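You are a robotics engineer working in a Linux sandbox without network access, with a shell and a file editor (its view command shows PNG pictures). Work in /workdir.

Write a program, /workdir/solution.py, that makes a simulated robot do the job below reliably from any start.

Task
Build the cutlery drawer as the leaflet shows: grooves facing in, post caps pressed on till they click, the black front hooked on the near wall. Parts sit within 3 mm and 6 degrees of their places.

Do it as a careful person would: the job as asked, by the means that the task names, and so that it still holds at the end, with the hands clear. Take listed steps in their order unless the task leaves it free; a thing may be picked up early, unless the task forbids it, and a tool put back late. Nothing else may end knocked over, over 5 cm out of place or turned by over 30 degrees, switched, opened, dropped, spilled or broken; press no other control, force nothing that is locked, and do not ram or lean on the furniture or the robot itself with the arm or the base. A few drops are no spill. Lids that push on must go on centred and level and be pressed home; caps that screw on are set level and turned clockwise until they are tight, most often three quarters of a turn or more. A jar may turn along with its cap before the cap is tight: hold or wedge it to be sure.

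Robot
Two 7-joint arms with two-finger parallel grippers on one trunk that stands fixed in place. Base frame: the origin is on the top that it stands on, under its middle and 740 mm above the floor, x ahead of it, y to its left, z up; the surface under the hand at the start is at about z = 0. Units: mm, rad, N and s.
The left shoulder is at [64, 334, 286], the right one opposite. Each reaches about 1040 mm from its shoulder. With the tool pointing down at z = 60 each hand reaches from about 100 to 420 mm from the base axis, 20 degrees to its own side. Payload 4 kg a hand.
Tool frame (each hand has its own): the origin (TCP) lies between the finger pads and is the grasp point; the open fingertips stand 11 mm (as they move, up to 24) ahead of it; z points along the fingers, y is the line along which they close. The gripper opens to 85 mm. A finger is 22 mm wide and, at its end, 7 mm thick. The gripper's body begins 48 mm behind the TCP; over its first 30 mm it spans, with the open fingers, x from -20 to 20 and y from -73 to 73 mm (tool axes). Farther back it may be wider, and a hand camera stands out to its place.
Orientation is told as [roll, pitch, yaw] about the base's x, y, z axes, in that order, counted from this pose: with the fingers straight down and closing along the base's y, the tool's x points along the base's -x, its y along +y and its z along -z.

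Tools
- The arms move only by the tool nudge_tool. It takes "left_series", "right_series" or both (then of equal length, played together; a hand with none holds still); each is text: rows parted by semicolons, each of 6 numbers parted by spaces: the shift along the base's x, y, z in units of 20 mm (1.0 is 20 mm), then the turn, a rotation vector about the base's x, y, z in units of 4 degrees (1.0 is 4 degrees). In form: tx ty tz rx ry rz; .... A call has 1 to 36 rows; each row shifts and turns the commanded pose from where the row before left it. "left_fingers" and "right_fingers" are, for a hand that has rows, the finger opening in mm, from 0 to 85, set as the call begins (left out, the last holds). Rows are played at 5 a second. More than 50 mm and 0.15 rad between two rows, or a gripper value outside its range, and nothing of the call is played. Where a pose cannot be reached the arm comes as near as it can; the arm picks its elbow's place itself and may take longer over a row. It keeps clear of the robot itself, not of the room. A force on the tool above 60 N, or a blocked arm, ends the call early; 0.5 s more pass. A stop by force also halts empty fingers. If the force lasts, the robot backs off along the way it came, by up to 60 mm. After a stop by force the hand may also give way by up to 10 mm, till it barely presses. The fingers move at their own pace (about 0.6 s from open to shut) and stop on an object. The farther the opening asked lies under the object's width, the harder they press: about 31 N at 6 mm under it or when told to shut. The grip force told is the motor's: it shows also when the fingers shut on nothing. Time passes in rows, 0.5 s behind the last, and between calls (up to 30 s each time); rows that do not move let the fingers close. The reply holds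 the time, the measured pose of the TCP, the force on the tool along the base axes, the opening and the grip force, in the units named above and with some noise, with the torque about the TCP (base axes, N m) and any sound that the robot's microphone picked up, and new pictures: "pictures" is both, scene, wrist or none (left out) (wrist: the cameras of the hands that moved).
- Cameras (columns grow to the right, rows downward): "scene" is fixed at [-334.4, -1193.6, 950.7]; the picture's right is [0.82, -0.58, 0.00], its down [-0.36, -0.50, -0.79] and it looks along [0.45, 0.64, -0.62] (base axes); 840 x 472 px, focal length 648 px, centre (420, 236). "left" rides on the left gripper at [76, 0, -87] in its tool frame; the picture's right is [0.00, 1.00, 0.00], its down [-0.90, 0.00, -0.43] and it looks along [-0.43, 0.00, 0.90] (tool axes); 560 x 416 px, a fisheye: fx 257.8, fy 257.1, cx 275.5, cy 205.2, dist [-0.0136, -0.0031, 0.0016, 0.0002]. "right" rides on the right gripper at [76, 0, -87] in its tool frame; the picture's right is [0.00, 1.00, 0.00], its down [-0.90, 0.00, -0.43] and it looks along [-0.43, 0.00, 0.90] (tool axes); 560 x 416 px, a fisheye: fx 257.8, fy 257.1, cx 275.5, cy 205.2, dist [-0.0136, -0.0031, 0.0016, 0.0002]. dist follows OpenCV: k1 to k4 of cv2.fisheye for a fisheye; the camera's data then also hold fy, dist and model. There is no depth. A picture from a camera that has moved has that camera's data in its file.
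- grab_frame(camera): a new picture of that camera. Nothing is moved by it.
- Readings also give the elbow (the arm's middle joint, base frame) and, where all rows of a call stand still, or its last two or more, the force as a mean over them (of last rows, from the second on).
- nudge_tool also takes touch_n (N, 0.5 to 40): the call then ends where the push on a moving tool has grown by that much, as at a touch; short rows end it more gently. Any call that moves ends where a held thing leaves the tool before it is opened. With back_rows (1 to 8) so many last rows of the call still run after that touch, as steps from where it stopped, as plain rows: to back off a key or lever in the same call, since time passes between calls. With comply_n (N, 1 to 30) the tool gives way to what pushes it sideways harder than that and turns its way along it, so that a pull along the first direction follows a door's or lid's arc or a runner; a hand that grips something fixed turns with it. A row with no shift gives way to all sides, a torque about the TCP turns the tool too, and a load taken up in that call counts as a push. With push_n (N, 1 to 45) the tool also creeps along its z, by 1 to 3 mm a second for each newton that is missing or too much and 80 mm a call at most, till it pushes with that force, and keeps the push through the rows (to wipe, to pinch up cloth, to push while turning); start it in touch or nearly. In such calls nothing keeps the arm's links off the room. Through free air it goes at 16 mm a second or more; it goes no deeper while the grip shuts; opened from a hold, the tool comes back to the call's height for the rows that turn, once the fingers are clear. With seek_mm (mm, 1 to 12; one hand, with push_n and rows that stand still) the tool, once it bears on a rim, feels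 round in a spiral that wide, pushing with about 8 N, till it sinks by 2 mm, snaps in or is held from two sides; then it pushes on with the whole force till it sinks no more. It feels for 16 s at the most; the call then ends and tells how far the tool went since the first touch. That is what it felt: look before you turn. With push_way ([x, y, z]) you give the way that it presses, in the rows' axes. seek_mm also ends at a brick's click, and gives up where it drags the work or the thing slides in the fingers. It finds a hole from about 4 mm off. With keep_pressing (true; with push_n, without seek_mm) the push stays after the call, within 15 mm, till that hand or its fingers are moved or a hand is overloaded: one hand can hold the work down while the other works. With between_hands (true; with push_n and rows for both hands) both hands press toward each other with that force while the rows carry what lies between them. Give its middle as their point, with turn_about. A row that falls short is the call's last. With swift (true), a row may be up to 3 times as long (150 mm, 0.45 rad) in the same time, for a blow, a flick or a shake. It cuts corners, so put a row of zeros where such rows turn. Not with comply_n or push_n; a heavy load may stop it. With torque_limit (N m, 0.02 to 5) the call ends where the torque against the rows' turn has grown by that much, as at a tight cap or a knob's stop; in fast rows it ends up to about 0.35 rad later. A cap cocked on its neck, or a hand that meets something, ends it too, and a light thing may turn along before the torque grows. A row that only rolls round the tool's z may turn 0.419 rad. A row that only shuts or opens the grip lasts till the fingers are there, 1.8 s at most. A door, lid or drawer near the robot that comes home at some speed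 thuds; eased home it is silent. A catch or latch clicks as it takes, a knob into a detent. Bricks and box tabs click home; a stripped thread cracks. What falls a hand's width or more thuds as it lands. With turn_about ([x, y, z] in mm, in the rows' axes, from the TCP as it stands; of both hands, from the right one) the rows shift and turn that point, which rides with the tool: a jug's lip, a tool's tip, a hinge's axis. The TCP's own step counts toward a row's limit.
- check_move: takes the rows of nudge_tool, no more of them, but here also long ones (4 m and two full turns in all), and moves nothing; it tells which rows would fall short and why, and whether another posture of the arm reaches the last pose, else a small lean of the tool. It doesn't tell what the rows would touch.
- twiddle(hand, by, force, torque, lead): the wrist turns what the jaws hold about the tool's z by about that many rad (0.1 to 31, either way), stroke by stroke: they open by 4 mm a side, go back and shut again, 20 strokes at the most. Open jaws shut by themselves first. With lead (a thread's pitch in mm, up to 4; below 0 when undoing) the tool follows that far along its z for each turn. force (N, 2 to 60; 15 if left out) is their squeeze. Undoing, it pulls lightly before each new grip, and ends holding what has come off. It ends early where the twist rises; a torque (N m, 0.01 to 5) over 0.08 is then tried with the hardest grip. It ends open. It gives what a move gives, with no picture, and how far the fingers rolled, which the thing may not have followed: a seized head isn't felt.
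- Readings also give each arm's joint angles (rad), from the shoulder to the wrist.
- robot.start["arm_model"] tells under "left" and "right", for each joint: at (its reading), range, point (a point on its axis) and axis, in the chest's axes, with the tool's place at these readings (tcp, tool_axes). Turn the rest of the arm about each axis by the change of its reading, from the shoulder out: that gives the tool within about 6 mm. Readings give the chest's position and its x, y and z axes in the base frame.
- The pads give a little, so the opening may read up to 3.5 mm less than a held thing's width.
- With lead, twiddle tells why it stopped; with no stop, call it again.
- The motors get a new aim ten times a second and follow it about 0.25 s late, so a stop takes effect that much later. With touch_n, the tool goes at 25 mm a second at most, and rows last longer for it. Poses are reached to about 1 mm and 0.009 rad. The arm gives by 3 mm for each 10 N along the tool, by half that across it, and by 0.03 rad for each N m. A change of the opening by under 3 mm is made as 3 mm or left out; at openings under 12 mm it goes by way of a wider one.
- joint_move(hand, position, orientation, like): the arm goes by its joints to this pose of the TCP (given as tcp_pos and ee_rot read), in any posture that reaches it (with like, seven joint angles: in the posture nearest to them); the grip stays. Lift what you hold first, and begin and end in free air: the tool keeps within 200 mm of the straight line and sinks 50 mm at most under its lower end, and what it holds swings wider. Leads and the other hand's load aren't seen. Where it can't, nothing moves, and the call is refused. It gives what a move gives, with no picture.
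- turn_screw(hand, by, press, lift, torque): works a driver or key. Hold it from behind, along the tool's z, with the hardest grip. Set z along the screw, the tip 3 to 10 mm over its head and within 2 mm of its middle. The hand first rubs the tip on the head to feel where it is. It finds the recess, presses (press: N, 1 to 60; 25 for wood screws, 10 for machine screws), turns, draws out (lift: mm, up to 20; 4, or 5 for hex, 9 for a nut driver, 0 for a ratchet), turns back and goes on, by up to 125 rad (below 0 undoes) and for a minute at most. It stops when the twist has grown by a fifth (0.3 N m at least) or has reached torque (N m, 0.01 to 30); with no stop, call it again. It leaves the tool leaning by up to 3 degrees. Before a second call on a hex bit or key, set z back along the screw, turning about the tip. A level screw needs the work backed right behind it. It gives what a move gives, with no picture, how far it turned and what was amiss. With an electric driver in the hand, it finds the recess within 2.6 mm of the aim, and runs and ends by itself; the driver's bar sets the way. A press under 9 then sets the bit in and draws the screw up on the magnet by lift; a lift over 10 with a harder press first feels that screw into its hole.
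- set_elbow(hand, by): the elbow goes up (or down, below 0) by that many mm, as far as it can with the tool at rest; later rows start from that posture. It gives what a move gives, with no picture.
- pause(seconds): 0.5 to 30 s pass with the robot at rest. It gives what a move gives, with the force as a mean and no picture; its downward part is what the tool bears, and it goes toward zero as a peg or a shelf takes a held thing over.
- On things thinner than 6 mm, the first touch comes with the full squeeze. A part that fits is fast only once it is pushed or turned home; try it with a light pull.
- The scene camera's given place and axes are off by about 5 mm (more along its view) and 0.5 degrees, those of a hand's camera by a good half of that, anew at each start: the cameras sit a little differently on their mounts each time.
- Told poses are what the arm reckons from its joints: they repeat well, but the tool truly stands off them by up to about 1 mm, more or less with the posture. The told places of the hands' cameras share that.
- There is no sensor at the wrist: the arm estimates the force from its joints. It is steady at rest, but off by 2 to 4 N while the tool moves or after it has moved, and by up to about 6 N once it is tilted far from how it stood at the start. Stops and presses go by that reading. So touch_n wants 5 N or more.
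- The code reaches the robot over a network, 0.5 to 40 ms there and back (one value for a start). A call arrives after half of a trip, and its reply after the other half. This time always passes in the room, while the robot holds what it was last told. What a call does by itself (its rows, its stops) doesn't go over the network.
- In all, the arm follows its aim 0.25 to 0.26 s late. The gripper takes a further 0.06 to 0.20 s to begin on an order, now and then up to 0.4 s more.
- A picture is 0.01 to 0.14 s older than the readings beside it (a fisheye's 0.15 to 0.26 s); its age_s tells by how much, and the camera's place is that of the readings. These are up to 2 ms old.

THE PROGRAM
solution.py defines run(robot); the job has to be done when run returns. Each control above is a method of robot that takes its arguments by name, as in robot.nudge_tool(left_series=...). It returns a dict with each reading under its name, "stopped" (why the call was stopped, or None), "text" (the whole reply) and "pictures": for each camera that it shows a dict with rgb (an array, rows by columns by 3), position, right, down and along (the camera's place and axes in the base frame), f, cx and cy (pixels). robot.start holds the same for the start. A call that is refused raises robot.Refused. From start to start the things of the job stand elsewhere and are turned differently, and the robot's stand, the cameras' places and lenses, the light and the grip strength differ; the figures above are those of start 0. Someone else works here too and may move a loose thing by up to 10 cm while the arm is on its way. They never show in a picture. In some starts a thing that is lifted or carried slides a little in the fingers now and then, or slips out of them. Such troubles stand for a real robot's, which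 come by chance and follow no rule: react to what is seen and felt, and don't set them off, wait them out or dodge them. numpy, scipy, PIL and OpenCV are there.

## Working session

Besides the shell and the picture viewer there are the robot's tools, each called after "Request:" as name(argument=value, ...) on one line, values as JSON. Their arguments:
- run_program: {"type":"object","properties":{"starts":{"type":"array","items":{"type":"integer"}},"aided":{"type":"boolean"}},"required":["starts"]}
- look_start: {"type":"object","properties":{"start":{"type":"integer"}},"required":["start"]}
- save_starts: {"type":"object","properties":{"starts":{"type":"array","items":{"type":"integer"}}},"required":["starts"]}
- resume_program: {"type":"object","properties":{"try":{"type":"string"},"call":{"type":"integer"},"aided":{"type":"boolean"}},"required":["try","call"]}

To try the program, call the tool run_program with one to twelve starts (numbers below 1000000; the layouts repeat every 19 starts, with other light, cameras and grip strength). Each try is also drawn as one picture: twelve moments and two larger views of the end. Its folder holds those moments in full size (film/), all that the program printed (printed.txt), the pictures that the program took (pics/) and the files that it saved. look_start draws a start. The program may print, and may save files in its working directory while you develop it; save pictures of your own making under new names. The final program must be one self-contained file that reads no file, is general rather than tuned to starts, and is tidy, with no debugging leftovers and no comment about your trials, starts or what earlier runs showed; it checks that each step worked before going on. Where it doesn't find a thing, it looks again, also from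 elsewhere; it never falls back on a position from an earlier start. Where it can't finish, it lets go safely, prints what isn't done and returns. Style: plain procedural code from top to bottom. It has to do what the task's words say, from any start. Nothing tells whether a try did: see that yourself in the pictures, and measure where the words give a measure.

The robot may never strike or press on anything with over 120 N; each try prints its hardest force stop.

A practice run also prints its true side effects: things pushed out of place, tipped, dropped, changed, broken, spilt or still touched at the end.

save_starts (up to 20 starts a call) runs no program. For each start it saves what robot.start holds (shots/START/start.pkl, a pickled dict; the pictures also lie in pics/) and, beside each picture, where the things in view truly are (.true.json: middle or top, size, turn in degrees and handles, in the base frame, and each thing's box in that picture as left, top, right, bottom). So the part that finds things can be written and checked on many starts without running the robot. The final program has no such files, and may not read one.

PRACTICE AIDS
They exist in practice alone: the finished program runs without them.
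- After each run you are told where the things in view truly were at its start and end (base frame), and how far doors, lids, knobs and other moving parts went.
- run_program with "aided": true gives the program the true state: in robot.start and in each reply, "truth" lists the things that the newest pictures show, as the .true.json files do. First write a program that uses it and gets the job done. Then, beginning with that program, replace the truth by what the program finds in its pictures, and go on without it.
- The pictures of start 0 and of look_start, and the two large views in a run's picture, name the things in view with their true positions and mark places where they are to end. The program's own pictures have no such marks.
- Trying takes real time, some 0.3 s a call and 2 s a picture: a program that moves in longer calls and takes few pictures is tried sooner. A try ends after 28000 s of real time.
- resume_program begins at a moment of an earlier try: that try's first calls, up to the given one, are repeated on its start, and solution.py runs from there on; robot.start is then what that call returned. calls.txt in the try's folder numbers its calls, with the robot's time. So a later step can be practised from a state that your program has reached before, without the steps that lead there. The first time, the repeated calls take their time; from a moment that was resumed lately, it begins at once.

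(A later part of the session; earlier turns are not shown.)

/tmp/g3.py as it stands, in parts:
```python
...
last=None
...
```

Request:
run_program(starts=[171,172,173,174,175,176,177,178,179,186,187,189])

```text
start 171: the program ran to its end; ended at 923 s after 458 calls; force stops 0; side effects: none; picture: runs/034_start171/film.png
truly, at the start (base frame, mm): long drawer wall middle [290.0, 45.0, 34.0], turned -90.0 degrees; short drawer wall middle [260.0, -480.0, 34.0], turned 180.0 degrees; drawer bin middle [404.0, -544.0, 28.0], turned 1.0 degrees; long drawer wall middle [345.0, 45.0, 34.0], turned -90.0 degrees; short drawer wall middle [260.0, -524.0, 34.0], turned 180.0 degrees; drawer bin middle [317.0, -754.0, 28.0], turned -170.0 degrees; long divider middle [400.0, 45.0, 25.0], turned -90.0 degrees; cross divider middle [260.0, -568.0, 25.0], turned 0.0 degrees; cross divider middle [260.0, -612.0, 25.0], turned 0.0 degrees; cross divider middle [260.0, -656.0, 25.0], turned 0.0 degrees; hook-on drawer front middle [212.0, 45.0, 44.0], turned -90.0 degrees; post cap middle [183.0, -135.0, 8.0], turned -37.0 degrees; post cap middle [167.0, -263.0, 8.0], turned -142.0 degrees; post cap middle [129.0, -199.0, 8.0], turned -96.0 degrees; post cap middle [155.0, -422.0, 8.0], turned -99.0 degrees; drawer leaflet middle [602.0, -77.0, 133.0], turned -91.0 degrees
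truly, at the end (base frame, mm): long drawer wall middle [431.0, -282.0, 42.0], turned -90.0 degrees; short drawer wall middle [340.0, -411.0, 42.0], turned 180.0 degrees; drawer bin middle [296.0, -249.0, 40.0], turned 90.0 degrees; long drawer wall middle [250.0, -280.0, 42.0], turned 90.0 degrees; short drawer wall middle [341.0, -151.0, 42.0], turned 0.0 degrees; drawer bin middle [385.0, -313.0, 40.0], turned -90.0 degrees; long divider middle [340.0, -281.0, 33.0], turned -90.0 degrees; cross divider middle [340.0, -345.0, 33.0], turned 0.0 degrees; cross divider middle [340.0, -217.0, 33.0], turned -1.0 degrees; cross divider middle [340.0, -281.0, 33.0], turned 0.0 degrees; hook-on drawer front middle [226.0, -281.0, 47.0], turned -90.0 degrees; post cap middle [430.0, -411.0, 80.0], turned -157.0 degrees; post cap middle [431.0, -151.0, 80.0], turned -83.0 degrees; post cap middle [251.0, -150.0, 80.0], turned -102.0 degrees; post cap middle [250.0, -410.0, 80.0], turned -70.0 degrees; gooseneck spout middle [425.0, 489.0, 95.0], turned 0.0 degrees
The drawer is built.

start 172: the program ran to its end; ended at 889 s after 444 calls; force stops 0; side effects: none; picture: runs/034_start172/film.png
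truly, at the start (base frame, mm): long drawer wall middle [340.0, 495.0, 34.0], turned -90.0 degrees; short drawer wall middle [310.0, -30.0, 34.0], turned 180.0 degrees; drawer bin middle [274.0, -301.0, 28.0], turned 138.0 degrees; long drawer wall middle [395.0, 495.0, 34.0], turned -90.0 degrees; short drawer wall middle [310.0, -74.0, 34.0], turned 180.0 degrees; drawer bin middle [441.0, -243.0, 28.0], turned 180.0 degrees; long divider middle [450.0, 495.0, 25.0], turned -90.0 degrees; cross divider middle [310.0, -118.0, 25.0], turned 0.0 degrees; cross divider middle [310.0, -162.0, 25.0], turned 0.0 degrees; cross divider middle [310.0, -206.0, 25.0], turned 0.0 degrees; hook-on drawer front middle [262.0, 495.0, 44.0], turned -90.0 degrees; post cap middle [219.0, 272.0, 8.0], turned -124.0 degrees; post cap middle [186.0, 219.0, 8.0], turned -121.0 degrees; post cap middle [162.0, 147.0, 8.0], turned 109.0 degrees; post cap middle [223.0, 170.0, 8.0], turned 23.0 degrees; drawer leaflet middle [623.0, 412.0, 133.0], turned -94.0 degrees
truly, at the end (base frame, mm): long drawer wall middle [299.0, 169.0, 42.0], turned 90.0 degrees; short drawer wall middle [390.0, 39.0, 42.0], turned -180.0 degrees; drawer bin middle [346.0, 201.0, 40.0], turned 90.0 degrees; long drawer wall middle [480.0, 169.0, 42.0], turned -90.0 degrees; short drawer wall middle [389.0, 299.0, 42.0], turned 0.0 degrees; drawer bin middle [434.0, 138.0, 40.0], turned -90.0 degrees; long divider middle [390.0, 169.0, 33.0], turned -90.0 degrees; cross divider middle [389.0, 169.0, 33.0], turned 0.0 degrees; cross divider middle [390.0, 105.0, 33.0], turned 0.0 degrees; cross divider middle [390.0, 233.0, 33.0], turned 0.0 degrees; hook-on drawer front middle [275.0, 168.0, 47.0],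 turned -90.0 degrees; post cap middle [300.0, 39.0, 80.0], turned -154.0 degrees; post cap middle [299.0, 299.0, 80.0], turned 179.0 degrees; post cap middle [479.0, 300.0, 80.0], turned -133.0 degrees; post cap middle [480.0, 40.0, 80.0], turned -11.0 degrees; side sprayer middle [473.0, 800.0, 73.0], turned -90.0 degrees
The drawer is built.

start 173: the program ran to its end; ended at 964 s after 493 calls; force stops 0; side effects: none; picture: runs/034_start173/film.png
truly, at the start (base frame, mm): long drawer wall middle [290.0, 45.0, 34.0], turned -90.0 degrees; short drawer wall middle [260.0, -480.0, 34.0], turned 180.0 degrees; drawer bin middle [282.0, -768.0, 28.0], turned 160.0 degrees; long drawer wall middle [345.0, 45.0, 34.0], turned -90.0 degrees; short drawer wall middle [260.0, -524.0, 34.0], turned 180.0 degrees; drawer bin middle [400.0, -728.0, 28.0], turned -41.0 degrees; long divider middle [400.0, 45.0, 25.0], turned -90.0 degrees; cross divider middle [260.0, -568.0, 25.0], turned 0.0 degrees; cross divider middle [260.0, -612.0, 25.0], turned 0.0 degrees; cross divider middle [260.0, -656.0, 25.0], turned 0.0 degrees; hook-on drawer front middle [212.0, 45.0, 44.0], turned -90.0 degrees; post cap middle [152.0, -159.0, 8.0], turned -87.0 degrees; post cap middle [164.0, -234.0, 8.0], turned -113.0 degrees; post cap middle [121.0, -265.0, 8.0], turned -90.0 degrees; post cap middle [186.0, -358.0, 8.0], turned -61.0 degrees; drawer leaflet middle [568.0, 23.0, 133.0], turned -91.0 degrees
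truly, at the end (base frame, mm): long drawer wall middle [430.0, -281.0, 42.0], turned -90.0 degrees; short drawer wall middle [339.0, -411.0, 42.0], turned 180.0 degrees; drawer bin middle [384.0, -313.0, 40.0], turned -90.0 degrees; long drawer wall middle [250.0, -280.0, 42.0], turned 90.0 degrees; short drawer wall middle [341.0, -151.0, 42.0], turned 0.0 degrees; drawer bin middle [297.0, -248.0, 40.0], turned 90.0 degrees; long divider middle [340.0, -281.0, 33.0], turned -91.0 degrees; cross divider middle [340.0, -281.0, 33.0], turned 0.0 degrees; cross divider middle [340.0, -345.0, 33.0], turned 0.0 degrees; cross divider middle [341.0, -217.0, 33.0], turned 0.0 degrees; hook-on drawer front middle [226.0, -281.0, 47.0], turned -90.0 degrees; post cap middle [430.0, -411.0, 80.0], turned 93.0 degrees; post cap middle [250.0, -150.0, 80.0], turned -110.0 degrees; post cap middle [250.0, -410.0, 80.0], turned -66.0 degrees; post cap middle [430.0, -151.0, 80.0], turned -31.0 degrees; gooseneck spout middle [425.0, 489.0, 95.0], turned 0.0 degrees
Setback: the bin is not in the fingers
The drawer is built.

start 174: the program ran to its end; ended at 1073 s after 551 calls; force stops 0; side effects: none; picture: runs/034_start174/film.png
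truly, at the start (base frame, mm): long drawer wall middle [290.0, 45.0, 34.0], turned -90.0 degrees; short drawer wall middle [260.0, -480.0, 34.0], turned 180.0 degrees; drawer bin middle [424.0, -491.0, 28.0], turned -11.0 degrees; long drawer wall middle [345.0, 45.0, 34.0], turned -90.0 degrees; short drawer wall middle [260.0, -524.0, 34.0], turned 180.0 degrees; drawer bin middle [386.0, -774.0, 28.0], turned -27.0 degrees; long divider middle [400.0, 45.0, 25.0], turned -90.0 degrees; cross divider middle [260.0, -568.0, 25.0], turned 0.0 degrees; cross divider middle [260.0, -612.0, 25.0], turned 0.0 degrees; cross divider middle [260.0, -656.0, 25.0], turned 0.0 degrees; hook-on drawer front middle [212.0, 45.0, 44.0], turned -90.0 degrees; post cap middle [108.0, -201.0, 8.0], turned -162.0 degrees; post cap middle [195.0, -216.0, 8.0], turned -79.0 degrees; post cap middle [146.0, -303.0, 8.0], turned -84.0 degrees; post cap middle [162.0, -416.0, 8.0], turned -121.0 degrees; drawer leaflet middle [569.0, -70.0, 133.0], turned -94.0 degrees
truly, at the end (base frame, mm): long drawer wall middle [431.0, -282.0, 42.0], turned -90.0 degrees; short drawer wall middle [340.0, -151.0, 42.0], turned 0.0 degrees; drawer bin middle [297.0, -250.0, 40.0], turned 90.0 degrees; long drawer wall middle [250.0, -282.0, 42.0], turned 90.0 degrees; short drawer wall middle [340.0, -411.0, 42.0], turned -180.0 degrees; drawer bin middle [385.0, -313.0, 40.0], turned 90.0 degrees; long divider middle [341.0, -282.0, 33.0], turned -90.0 degrees; cross divider middle [341.0, -346.0, 33.0], turned 0.0 degrees; cross divider middle [341.0, -282.0, 33.0], turned 0.0 degrees; cross divider middle [341.0, -217.0, 33.0], turned 0.0 degrees; hook-on drawer front middle [227.0,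 -282.0, 47.0], turned -90.0 degrees; post cap middle [251.0, -411.0, 80.0], turned 109.0 degrees; post cap middle [251.0, -151.0, 80.0], turned -79.0 degrees; post cap middle [431.0, -151.0, 80.0], turned -26.0 degrees; post cap middle [431.0, -411.0, 80.0], turned 180.0 degrees; gooseneck spout middle [425.0, 489.0, 95.0], turned 0.0 degrees
Setback: the long wall is not in the fingers
Setback: the right hand did not get there (stopped in row 4 (right hand): the held thing left the tool; the commanded pose is now the measured one)
The drawer is built.

start 175: the program ran to its end; ended at 1059 s after 526 calls; force stops 0; side effects: none; picture: runs/034_start175/film.png
truly, at the start (base frame, mm): long drawer wall middle [340.0, 495.0, 34.0], turned -90.0 degrees; short drawer wall middle [310.0, -30.0, 34.0], turned 180.0 degrees; drawer bin middle [442.0, -95.0, 28.0], turned -1.0 degrees; long drawer wall middle [395.0, 495.0, 34.0], turned -90.0 degrees; short drawer wall middle [310.0, -74.0, 34.0], turned 180.0 degrees; drawer bin middle [153.0, -211.0, 28.0], turned -90.0 degrees; long divider middle [450.0, 495.0, 25.0], turned -90.0 degrees; cross divider middle [310.0, -118.0, 25.0], turned 0.0 degrees; cross divider middle [310.0, -162.0, 25.0], turned 0.0 degrees; cross divider middle [310.0, -206.0, 25.0], turned 0.0 degrees; hook-on drawer front middle [262.0, 495.0, 44.0], turned -90.0 degrees; post cap middle [226.0, 284.0, 8.0], turned -103.0 degrees; post cap middle [186.0, 221.0, 8.0], turned -55.0 degrees; post cap middle [260.0, 53.0, 8.0], turned -96.0 degrees; post cap middle [154.0, 131.0, 8.0], turned -96.0 degrees; drawer bottom middle [390.0, 170.0, 40.0], turned -90.0 degrees
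truly, at the end (base frame, mm): long drawer wall middle [299.0, 171.0, 42.0], turned 90.0 degrees; short drawer wall middle [389.0, 40.0, 42.0], turned 180.0 degrees; drawer bin middle [346.0, 202.0, 40.0], turned 90.0 degrees; long drawer wall middle [480.0, 170.0, 42.0], turned -90.0 degrees; short drawer wall middle [391.0, 300.0, 42.0], turned 0.0 degrees; drawer bin middle [434.0, 138.0, 40.0], turned -90.0 degrees; long divider middle [390.0, 170.0, 33.0], turned -90.0 degrees; cross divider middle [389.0, 106.0, 33.0], turned -1.0 degrees; cross divider middle [390.0, 170.0, 33.0], turned 0.0 degrees; cross divider middle [390.0, 234.0, 33.0], turned -1.0 degrees; hook-on drawer front middle [276.0, 170.0, 48.0], turned -90.0 degrees; post cap middle [479.0, 40.0, 80.0], turned -131.0 degrees; post cap middle [299.0, 41.0, 80.0], turned -87.0 degrees; post cap middle [480.0, 300.0, 80.0], turned -8.0 degrees; post cap middle [300.0, 301.0, 80.0], turned -156.0 degrees; side sprayer middle [473.0, 800.0, 73.0], turned -90.0 degrees
Setback: the cross divider is not in the fingers
The drawer is built.

start 176: the program ran to its end; ended at 924 s after 466 calls; force stops 0; side effects: none; picture: runs/034_start176/film.png
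truly, at the start (base frame, mm): long drawer wall middle [290.0, 545.0, 34.0], turned -90.0 degrees; short drawer wall middle [260.0, 20.0, 34.0], turned 180.0 degrees; drawer bin middle [14.0, 123.0, 28.0], turned -39.0 degrees; long drawer wall middle [345.0, 545.0, 34.0], turned -90.0 degrees; short drawer wall middle [260.0, -24.0, 34.0], turned 180.0 degrees; drawer bin middle [415.0, -135.0, 28.0], turned -157.0 degrees; long divider middle [400.0, 545.0, 25.0], turned -90.0 degrees; cross divider middle [260.0, -68.0, 25.0], turned 0.0 degrees; cross divider middle [260.0, -112.0, 25.0], turned 0.0 degrees; cross divider middle [260.0, -156.0, 25.0], turned 0.0 degrees; hook-on drawer front middle [212.0, 545.0, 44.0], turned -90.0 degrees; post cap middle [194.0, 288.0, 8.0], turned -56.0 degrees; post cap middle [122.0, 232.0, 8.0], turned -64.0 degrees; post cap middle [192.0, 204.0, 8.0], turned -114.0 degrees; post cap middle [132.0, 178.0, 8.0], turned 116.0 degrees; drawer leaflet middle [591.0, 460.0, 133.0], turned -90.0 degrees
truly, at the end (base frame, mm): long drawer wall middle [249.0, 218.0, 42.0], turned 90.0 degrees; short drawer wall middle [340.0, 89.0, 42.0], turned -180.0 degrees; drawer bin middle [296.0, 250.0, 40.0], turned -90.0 degrees; long drawer wall middle [430.0, 219.0, 42.0], turned -90.0 degrees; short drawer wall middle [340.0, 350.0, 42.0], turned 0.0 degrees; drawer bin middle [384.0, 188.0, 40.0], turned -90.0 degrees; long divider middle [340.0, 219.0, 33.0], turned -90.0 degrees; cross divider middle [340.0, 283.0, 33.0], turned 0.0 degrees; cross divider middle [340.0, 219.0, 33.0], turned 0.0 degrees; cross divider middle [340.0, 155.0, 33.0], turned 0.0 degrees; hook-on drawer front middle [225.0, 220.0, 47.0], turned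 -90.0 degrees; post cap middle [430.0, 90.0, 80.0], turned -84.0 degrees; post cap middle [249.0, 349.0, 80.0], turned -93.0 degrees; post cap middle [250.0, 89.0, 80.0], turned -117.0 degrees; post cap middle [429.0, 350.0, 80.0], turned -126.0 degrees
Setback: the cross divider does not go into its place
The drawer is built.

start 177: the program ran to its end; ended at 1092 s after 555 calls; force stops 0; side effects: none; picture: runs/034_start177/film.png
truly, at the start (base frame, mm): long drawer wall middle [340.0, 495.0, 34.0], turned -90.0 degrees; short drawer wall middle [310.0, -30.0, 34.0], turned 180.0 degrees; drawer bin middle [290.0, -308.0, 28.0], turned -108.0 degrees; long drawer wall middle [395.0, 495.0, 34.0], turned -90.0 degrees; short drawer wall middle [310.0, -74.0, 34.0], turned 180.0 degrees; drawer bin middle [455.0, -91.0, 28.0], turned 21.0 degrees; long divider middle [450.0, 495.0, 25.0], turned -90.0 degrees; cross divider middle [310.0, -118.0, 25.0], turned 0.0 degrees; cross divider middle [310.0, -162.0, 25.0], turned 0.0 degrees; cross divider middle [310.0, -206.0, 25.0], turned 0.0 degrees; hook-on drawer front middle [262.0, 495.0, 44.0], turned -90.0 degrees; post cap middle [225.0, 283.0, 8.0], turned -93.0 degrees; post cap middle [200.0, 222.0, 8.0], turned -83.0 degrees; post cap middle [260.0, 240.0, 8.0], turned -92.0 degrees; post cap middle [164.0, 103.0, 8.0], turned -113.0 degrees; drawer leaflet middle [626.0, 472.0, 133.0], turned -93.0 degrees
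truly, at the end (base frame, mm): long drawer wall middle [299.0, 169.0, 42.0], turned 90.0 degrees; short drawer wall middle [390.0, 39.0, 42.0], turned -180.0 degrees; drawer bin middle [434.0, 137.0, 40.0], turned -90.0 degrees; long drawer wall middle [480.0, 169.0, 42.0], turned -90.0 degrees; short drawer wall middle [389.0, 299.0, 42.0], turned 0.0 degrees; drawer bin middle [346.0, 201.0, 40.0], turned 90.0 degrees; long divider middle [390.0, 169.0, 33.0], turned -90.0 degrees; cross divider middle [390.0, 169.0, 33.0], turned 0.0 degrees; cross divider middle [390.0, 105.0, 33.0], turned 0.0 degrees; cross divider middle [390.0, 233.0, 33.0], turned 0.0 degrees; hook-on drawer front middle [276.0, 170.0, 48.0], turned -90.0 degrees; post cap middle [480.0, 40.0, 80.0], turned -124.0 degrees; post cap middle [299.0, 299.0, 80.0], turned -138.0 degrees; post cap middle [300.0, 39.0, 80.0], turned -92.0 degrees; post cap middle [479.0, 300.0, 80.0], turned -117.0 degrees; side sprayer middle [473.0, 800.0, 73.0], turned -90.0 degrees
Setback: the cross divider is not in the fingers
Setback: the cross divider is not in the fingers
The drawer is built.

start 178: the program ran to its end; ended at 1055 s after 541 calls; force stops 0; side effects: none; picture: runs/034_start178/film.png
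truly, at the start (base frame, mm): long drawer wall middle [290.0, 45.0, 34.0], turned -90.0 degrees; short drawer wall middle [260.0, -480.0, 34.0], turned 180.0 degrees; drawer bin middle [416.0, -493.0, 28.0], turned -174.0 degrees; long drawer wall middle [345.0, 45.0, 34.0], turned -90.0 degrees; short drawer wall middle [260.0, -524.0, 34.0], turned 180.0 degrees; drawer bin middle [323.0, -748.0, 28.0], turned -81.0 degrees; long divider middle [400.0, 45.0, 25.0], turned -90.0 degrees; cross divider middle [260.0, -568.0, 25.0], turned 0.0 degrees; cross divider middle [260.0, -612.0, 25.0], turned 0.0 degrees; cross divider middle [260.0, -656.0, 25.0], turned 0.0 degrees; hook-on drawer front middle [212.0, 45.0, 44.0], turned -90.0 degrees; post cap middle [145.0, -170.0, 8.0], turned -56.0 degrees; post cap middle [162.0, -232.0, 8.0], turned -77.0 degrees; post cap middle [108.0, -254.0, 8.0], turned 173.0 degrees; post cap middle [185.0, -336.0, 8.0], turned -95.0 degrees; drawer leaflet middle [576.0, -10.0, 133.0], turned -95.0 degrees
truly, at the end (base frame, mm): long drawer wall middle [431.0, -280.0, 42.0], turned -90.0 degrees; short drawer wall middle [340.0, -150.0, 42.0], turned 0.0 degrees; drawer bin middle [297.0, -249.0, 40.0], turned -90.0 degrees; long drawer wall middle [250.0, -280.0, 42.0], turned 90.0 degrees; short drawer wall middle [339.0, -410.0, 42.0], turned 180.0 degrees; drawer bin middle [384.0, -312.0, 40.0], turned -90.0 degrees; long divider middle [340.0, -280.0, 33.0], turned -90.0 degrees; cross divider middle [340.0, -216.0, 33.0], turned 0.0 degrees; cross divider middle [340.0, -344.0, 33.0], turned 0.0 degrees; cross divider middle [340.0, -280.0, 33.0], turned 0.0 degrees; hook-on drawer front middle [226.0,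 -280.0, 47.0], turned -90.0 degrees; post cap middle [250.0, -410.0, 80.0], turned -144.0 degrees; post cap middle [250.0, -150.0, 80.0], turned -78.0 degrees; post cap middle [430.0, -410.0, 80.0], turned 23.0 degrees; gooseneck spout middle [425.0, 489.0, 95.0], turned 0.0 degrees; light leaflet middle [576.0, 565.0, 133.0], turned 90.0 degrees
Setback: the bin is not in the fingers
The drawer is built.

start 179: the program ran to its end; ended at 1031 s after 514 calls; force stops 0; side effects: none; picture: runs/034_start179/film.png
truly, at the start (base frame, mm): long drawer wall middle [290.0, 45.0, 34.0], turned -90.0 degrees; short drawer wall middle [260.0, -480.0, 34.0], turned 180.0 degrees; drawer bin middle [413.0, -540.0, 28.0], turned -84.0 degrees; long drawer wall middle [345.0, 45.0, 34.0], turned -90.0 degrees; short drawer wall middle [260.0, -524.0, 34.0], turned 180.0 degrees; drawer bin middle [253.0, -754.0, 28.0], turned -67.0 degrees; long divider middle [400.0, 45.0, 25.0], turned -90.0 degrees; cross divider middle [260.0, -568.0, 25.0], turned 0.0 degrees; cross divider middle [260.0, -612.0, 25.0], turned 0.0 degrees; cross divider middle [260.0, -656.0, 25.0], turned 0.0 degrees; hook-on drawer front middle [212.0, 45.0, 44.0], turned -90.0 degrees; post cap middle [142.0, -183.0, 8.0], turned -72.0 degrees; post cap middle [208.0, -260.0, 8.0], turned -95.0 degrees; post cap middle [127.0, -231.0, 8.0], turned -22.0 degrees; post cap middle [138.0, -389.0, 8.0], turned 156.0 degrees; carton leaflet middle [576.0, -515.0, 133.0], turned 90.0 degrees
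truly, at the end (base frame, mm): long drawer wall middle [431.0, -280.0, 42.0], turned -90.0 degrees; short drawer wall middle [340.0, -149.0, 42.0], turned 0.0 degrees; drawer bin middle [385.0, -311.0, 40.0], turned -90.0 degrees; long drawer wall middle [250.0, -280.0, 42.0], turned 90.0 degrees; short drawer wall middle [339.0, -410.0, 42.0], turned -180.0 degrees; drawer bin middle [295.0, -248.0, 40.0], turned -90.0 degrees; long divider middle [340.0, -280.0, 33.0], turned -90.0 degrees; cross divider middle [340.0, -344.0, 33.0], turned 0.0 degrees; cross divider middle [340.0, -216.0, 33.0], turned 0.0 degrees; cross divider middle [340.0, -280.0, 33.0], turned 0.0 degrees; hook-on drawer front middle [226.0, -281.0, 47.0], turned -90.0 degrees; post cap middle [251.0, -410.0, 80.0], turned -167.0 degrees; post cap middle [250.0, -150.0, 80.0], turned -99.0 degrees; post cap middle [430.0, -149.0, 80.0], turned 40.0 degrees; post cap middle [431.0, -409.0, 80.0], turned 125.0 degrees; gooseneck spout middle [425.0, 489.0, 95.0], turned 0.0 degrees
Setback: the cross divider is not in the fingers
Setback: the post cap is not in the fingers
The drawer is built.

start 186: the program ran to its end; ended at 930 s after 458 calls; force stops 0; side effects: none; picture: runs/034_start186/film.png
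truly, at the start (base frame, mm): long drawer wall middle [289.0, 77.0, 34.0], turned -89.0 degrees; short drawer wall middle [260.0, -480.0, 34.0], turned 180.0 degrees; drawer bin middle [399.0, -509.0, 28.0], turned 11.0 degrees; long drawer wall middle [345.0, 45.0, 34.0], turned -90.0 degrees; short drawer wall middle [260.0, -524.0, 34.0], turned 180.0 degrees; drawer bin middle [256.0, -790.0, 28.0], turned 1.0 degrees; long divider middle [400.0, 45.0, 25.0], turned -90.0 degrees; cross divider middle [260.0, -568.0, 25.0], turned 0.0 degrees; cross divider middle [260.0, -612.0, 25.0], turned 0.0 degrees; cross divider middle [260.0, -656.0, 25.0], turned 0.0 degrees; hook-on drawer front middle [212.0, 45.0, 44.0], turned -90.0 degrees; post cap middle [125.0, -190.0, 8.0], turned 103.0 degrees; post cap middle [199.0, -155.0, 8.0], turned 52.0 degrees; post cap middle [189.0, -210.0, 8.0], turned -100.0 degrees; post cap middle [167.0, -315.0, 8.0], turned -95.0 degrees; drawer leaflet middle [573.0, 3.0, 133.0], turned -95.0 degrees
truly, at the end (base frame, mm): long drawer wall middle [431.0, -282.0, 42.0], turned -90.0 degrees; short drawer wall middle [340.0, -151.0, 42.0], turned 0.0 degrees; drawer bin middle [296.0, -249.0, 40.0], turned 90.0 degrees; long drawer wall middle [250.0, -282.0, 42.0], turned 90.0 degrees; short drawer wall middle [340.0, -411.0, 42.0], turned -180.0 degrees; drawer bin middle [385.0, -314.0, 40.0], turned 90.0 degrees; long divider middle [340.0, -282.0, 33.0], turned -90.0 degrees; cross divider middle [340.0, -346.0, 33.0], turned 0.0 degrees; cross divider middle [340.0, -281.0, 33.0], turned 0.0 degrees; cross divider middle [340.0, -217.0, 33.0], turned 0.0 degrees; hook-on drawer front middle [227.0, -281.0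, 48.0], turned -90.0 degrees; post cap middle [250.0, -411.0, 80.0], turned 16.0 degrees; post cap middle [250.0, -151.0, 80.0], turned 49.0 degrees; post cap middle [430.0, -410.0, 80.0], turned 170.0 degrees; post cap middle [430.0, -150.0, 80.0], turned -33.0 degrees; gooseneck spout middle [425.0, 489.0, 95.0], turned 0.0 degrees
The drawer is built.

start 187: the program ran to its end; ended at 1220 s after 592 calls; force stops 0; side effects: none; picture: runs/034_start187/film.png
truly, at the start (base frame, mm): long drawer wall middle [340.0, 495.0, 34.0], turned -90.0 degrees; short drawer wall middle [310.0, -30.0, 34.0], turned 180.0 degrees; drawer bin middle [465.0, -97.0, 28.0], turned 104.0 degrees; long drawer wall middle [505.0, 517.0, 30.0], turned -89.0 degrees; short drawer wall middle [310.0, -74.0, 34.0], turned 180.0 degrees; drawer bin middle [448.0, -201.0, 28.0], turned 11.0 degrees; long divider middle [450.0, 495.0, 25.0], turned -90.0 degrees; cross divider middle [310.0, -118.0, 25.0], turned 0.0 degrees; cross divider middle [310.0, -162.0, 25.0], turned 0.0 degrees; cross divider middle [310.0, -206.0, 25.0], turned 0.0 degrees; hook-on drawer front middle [262.0, 495.0, 44.0], turned -90.0 degrees; post cap middle [172.0, 246.0, 8.0], turned 3.0 degrees; post cap middle [167.0, 183.0, 8.0], turned -116.0 degrees; post cap middle [198.0, 130.0, 8.0], turned -112.0 degrees; post cap middle [257.0, 29.0, 8.0], turned 84.0 degrees; side sprayer middle [473.0, 800.0, 73.0], turned -90.0 degrees
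truly, at the end (base frame, mm): long drawer wall middle [300.0, 170.0, 42.0], turned 90.0 degrees; short drawer wall middle [390.0, 40.0, 42.0], turned 180.0 degrees; drawer bin middle [347.0, 202.0, 40.0], turned 90.0 degrees; long drawer wall middle [481.0, 169.0, 42.0], turned -90.0 degrees; short drawer wall middle [391.0, 300.0, 42.0], turned 0.0 degrees; drawer bin middle [435.0, 138.0, 40.0], turned 90.0 degrees; long divider middle [390.0, 170.0, 33.0], turned -90.0 degrees; cross divider middle [391.0, 234.0, 33.0], turned 0.0 degrees; cross divider middle [390.0, 106.0, 33.0], turned 0.0 degrees; cross divider middle [390.0, 170.0, 33.0], turned 0.0 degrees; hook-on drawer front middle [276.0, 170.0, 47.0], turned -90.0 degrees; post cap middle [300.0, 40.0, 80.0], turned -26.0 degrees; post cap middle [300.0, 300.0, 80.0], turned 153.0 degrees; post cap middle [480.0, 40.0, 80.0], turned -142.0 degrees; post cap middle [480.0, 300.0, 80.0], turned 145.0 degrees; side sprayer middle [473.0, 800.0, 73.0], turned -90.0 degrees
Setback: no hand can take the post cap straight to its place
Setback: the post cap is not found where it was lost
Setback: the post cap is not in the fingers
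The drawer is built.

start 189: the program ran to its end; ended at 962 s after 461 calls; force stops 0; side effects: none; picture: runs/034_start189/film.png
truly, at the start (base frame, mm): long drawer wall middle [290.0, 45.0, 34.0], turned -90.0 degrees; short drawer wall middle [260.0, -480.0, 34.0], turned 180.0 degrees; drawer bin middle [414.0, -518.0, 28.0], turned 13.0 degrees; long drawer wall middle [345.0, 45.0, 34.0], turned -90.0 degrees; short drawer wall middle [260.0, -524.0, 34.0], turned 180.0 degrees; drawer bin middle [408.0, -734.0, 28.0], turned -149.0 degrees; long divider middle [400.0, 45.0, 25.0], turned -90.0 degrees; cross divider middle [260.0, -568.0, 25.0], turned 0.0 degrees; cross divider middle [260.0, -612.0, 25.0], turned 0.0 degrees; cross divider middle [260.0, -656.0, 25.0], turned 0.0 degrees; hook-on drawer front middle [212.0, 45.0, 44.0], turned -90.0 degrees; post cap middle [154.0, -163.0, 8.0], turned -162.0 degrees; post cap middle [202.0, -158.0, 8.0], turned -86.0 degrees; post cap middle [162.0, -265.0, 8.0], turned 36.0 degrees; post cap middle [150.0, -328.0, 8.0], turned -76.0 degrees; carton leaflet middle [576.0, -515.0, 133.0], turned 90.0 degrees
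truly, at the end (base frame, mm): long drawer wall middle [431.0, -280.0, 42.0], turned -90.0 degrees; short drawer wall middle [340.0, -410.0, 42.0], turned -180.0 degrees; drawer bin middle [297.0, -247.0, 40.0], turned 90.0 degrees; long drawer wall middle [250.0, -279.0, 42.0], turned 90.0 degrees; short drawer wall middle [341.0, -149.0, 42.0], turned 0.0 degrees; drawer bin middle [385.0, -313.0, 40.0], turned -90.0 degrees; long divider middle [340.0, -279.0, 33.0], turned -90.0 degrees; cross divider middle [340.0, -343.0, 33.0], turned -1.0 degrees; cross divider middle [340.0, -280.0, 33.0], turned 0.0 degrees; cross divider middle [341.0, -215.0, 33.0], turned 0.0 degrees; hook-on drawer front middle [227.0, -279.0, 47.0], turned -90.0 degrees; post cap middle [251.0, -409.0, 80.0], turned 108.0 degrees; post cap middle [251.0, -149.0, 80.0], turned -87.0 degrees; post cap middle [431.0, -409.0, 80.0], turned -114.0 degrees; post cap middle [431.0, -149.0, 80.0], turned -17.0 degrees; gooseneck spout middle [425.0, 489.0, 95.0], turned 0.0 degrees
The drawer is built.
```

```bash
cd /workdir; cmp solution.py runs/034_start178/solution.py && echo same; grep -c "trace\|truth\|open(" solution.py; python - <<'EOF'
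import cv2,glob,numpy as np
a=sorted(glob.glob('/workdir/runs/034_start178/pics/*_[lr]*.png'))[-3:]
b=[f for f in sorted(glob.glob('/workdir/runs/034_start187/pics/*_left.png')) if 380<=int(f.split('/')[-1][:3])<=520][::5][:3]
ims=[cv2.putText(((cv2.imread(f)/255.)**0.75*255).astype(np.uint8),f.split('/')[-3][-3:]+' '+f.split('/')[-1],(5,20),0,0.7,(0,0,255),2) for f in a+b]
cv2.imwrite('/workdir/dev/last.png',np.vstack([np.hstack(ims[:3]),np.hstack(ims[3:6])]))
EOF
```

```text
same
0
```

View /workdir/dev/last.png

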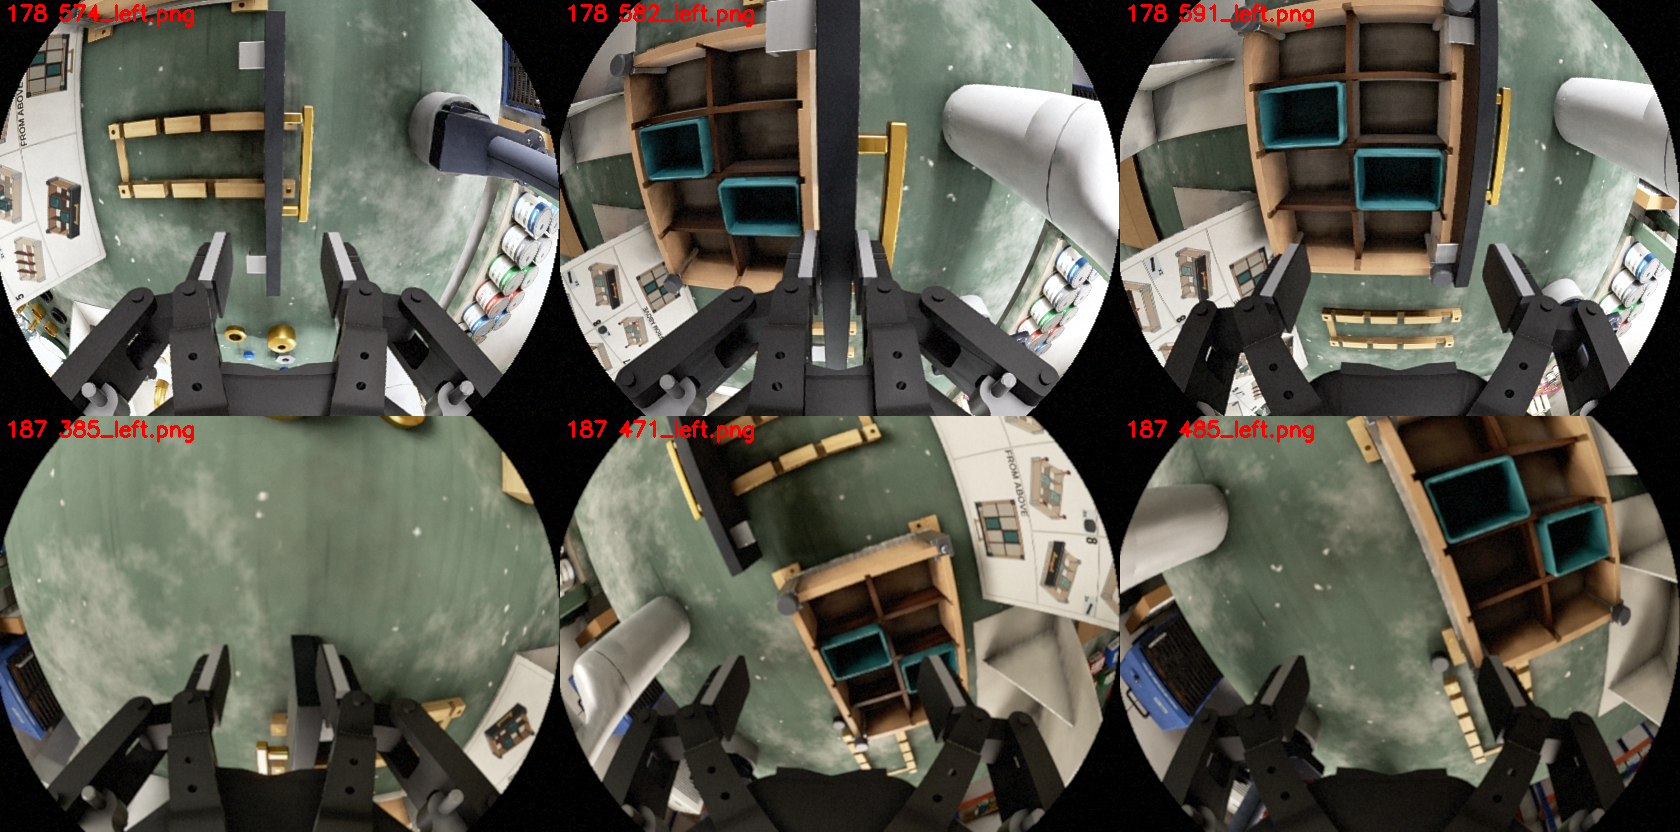

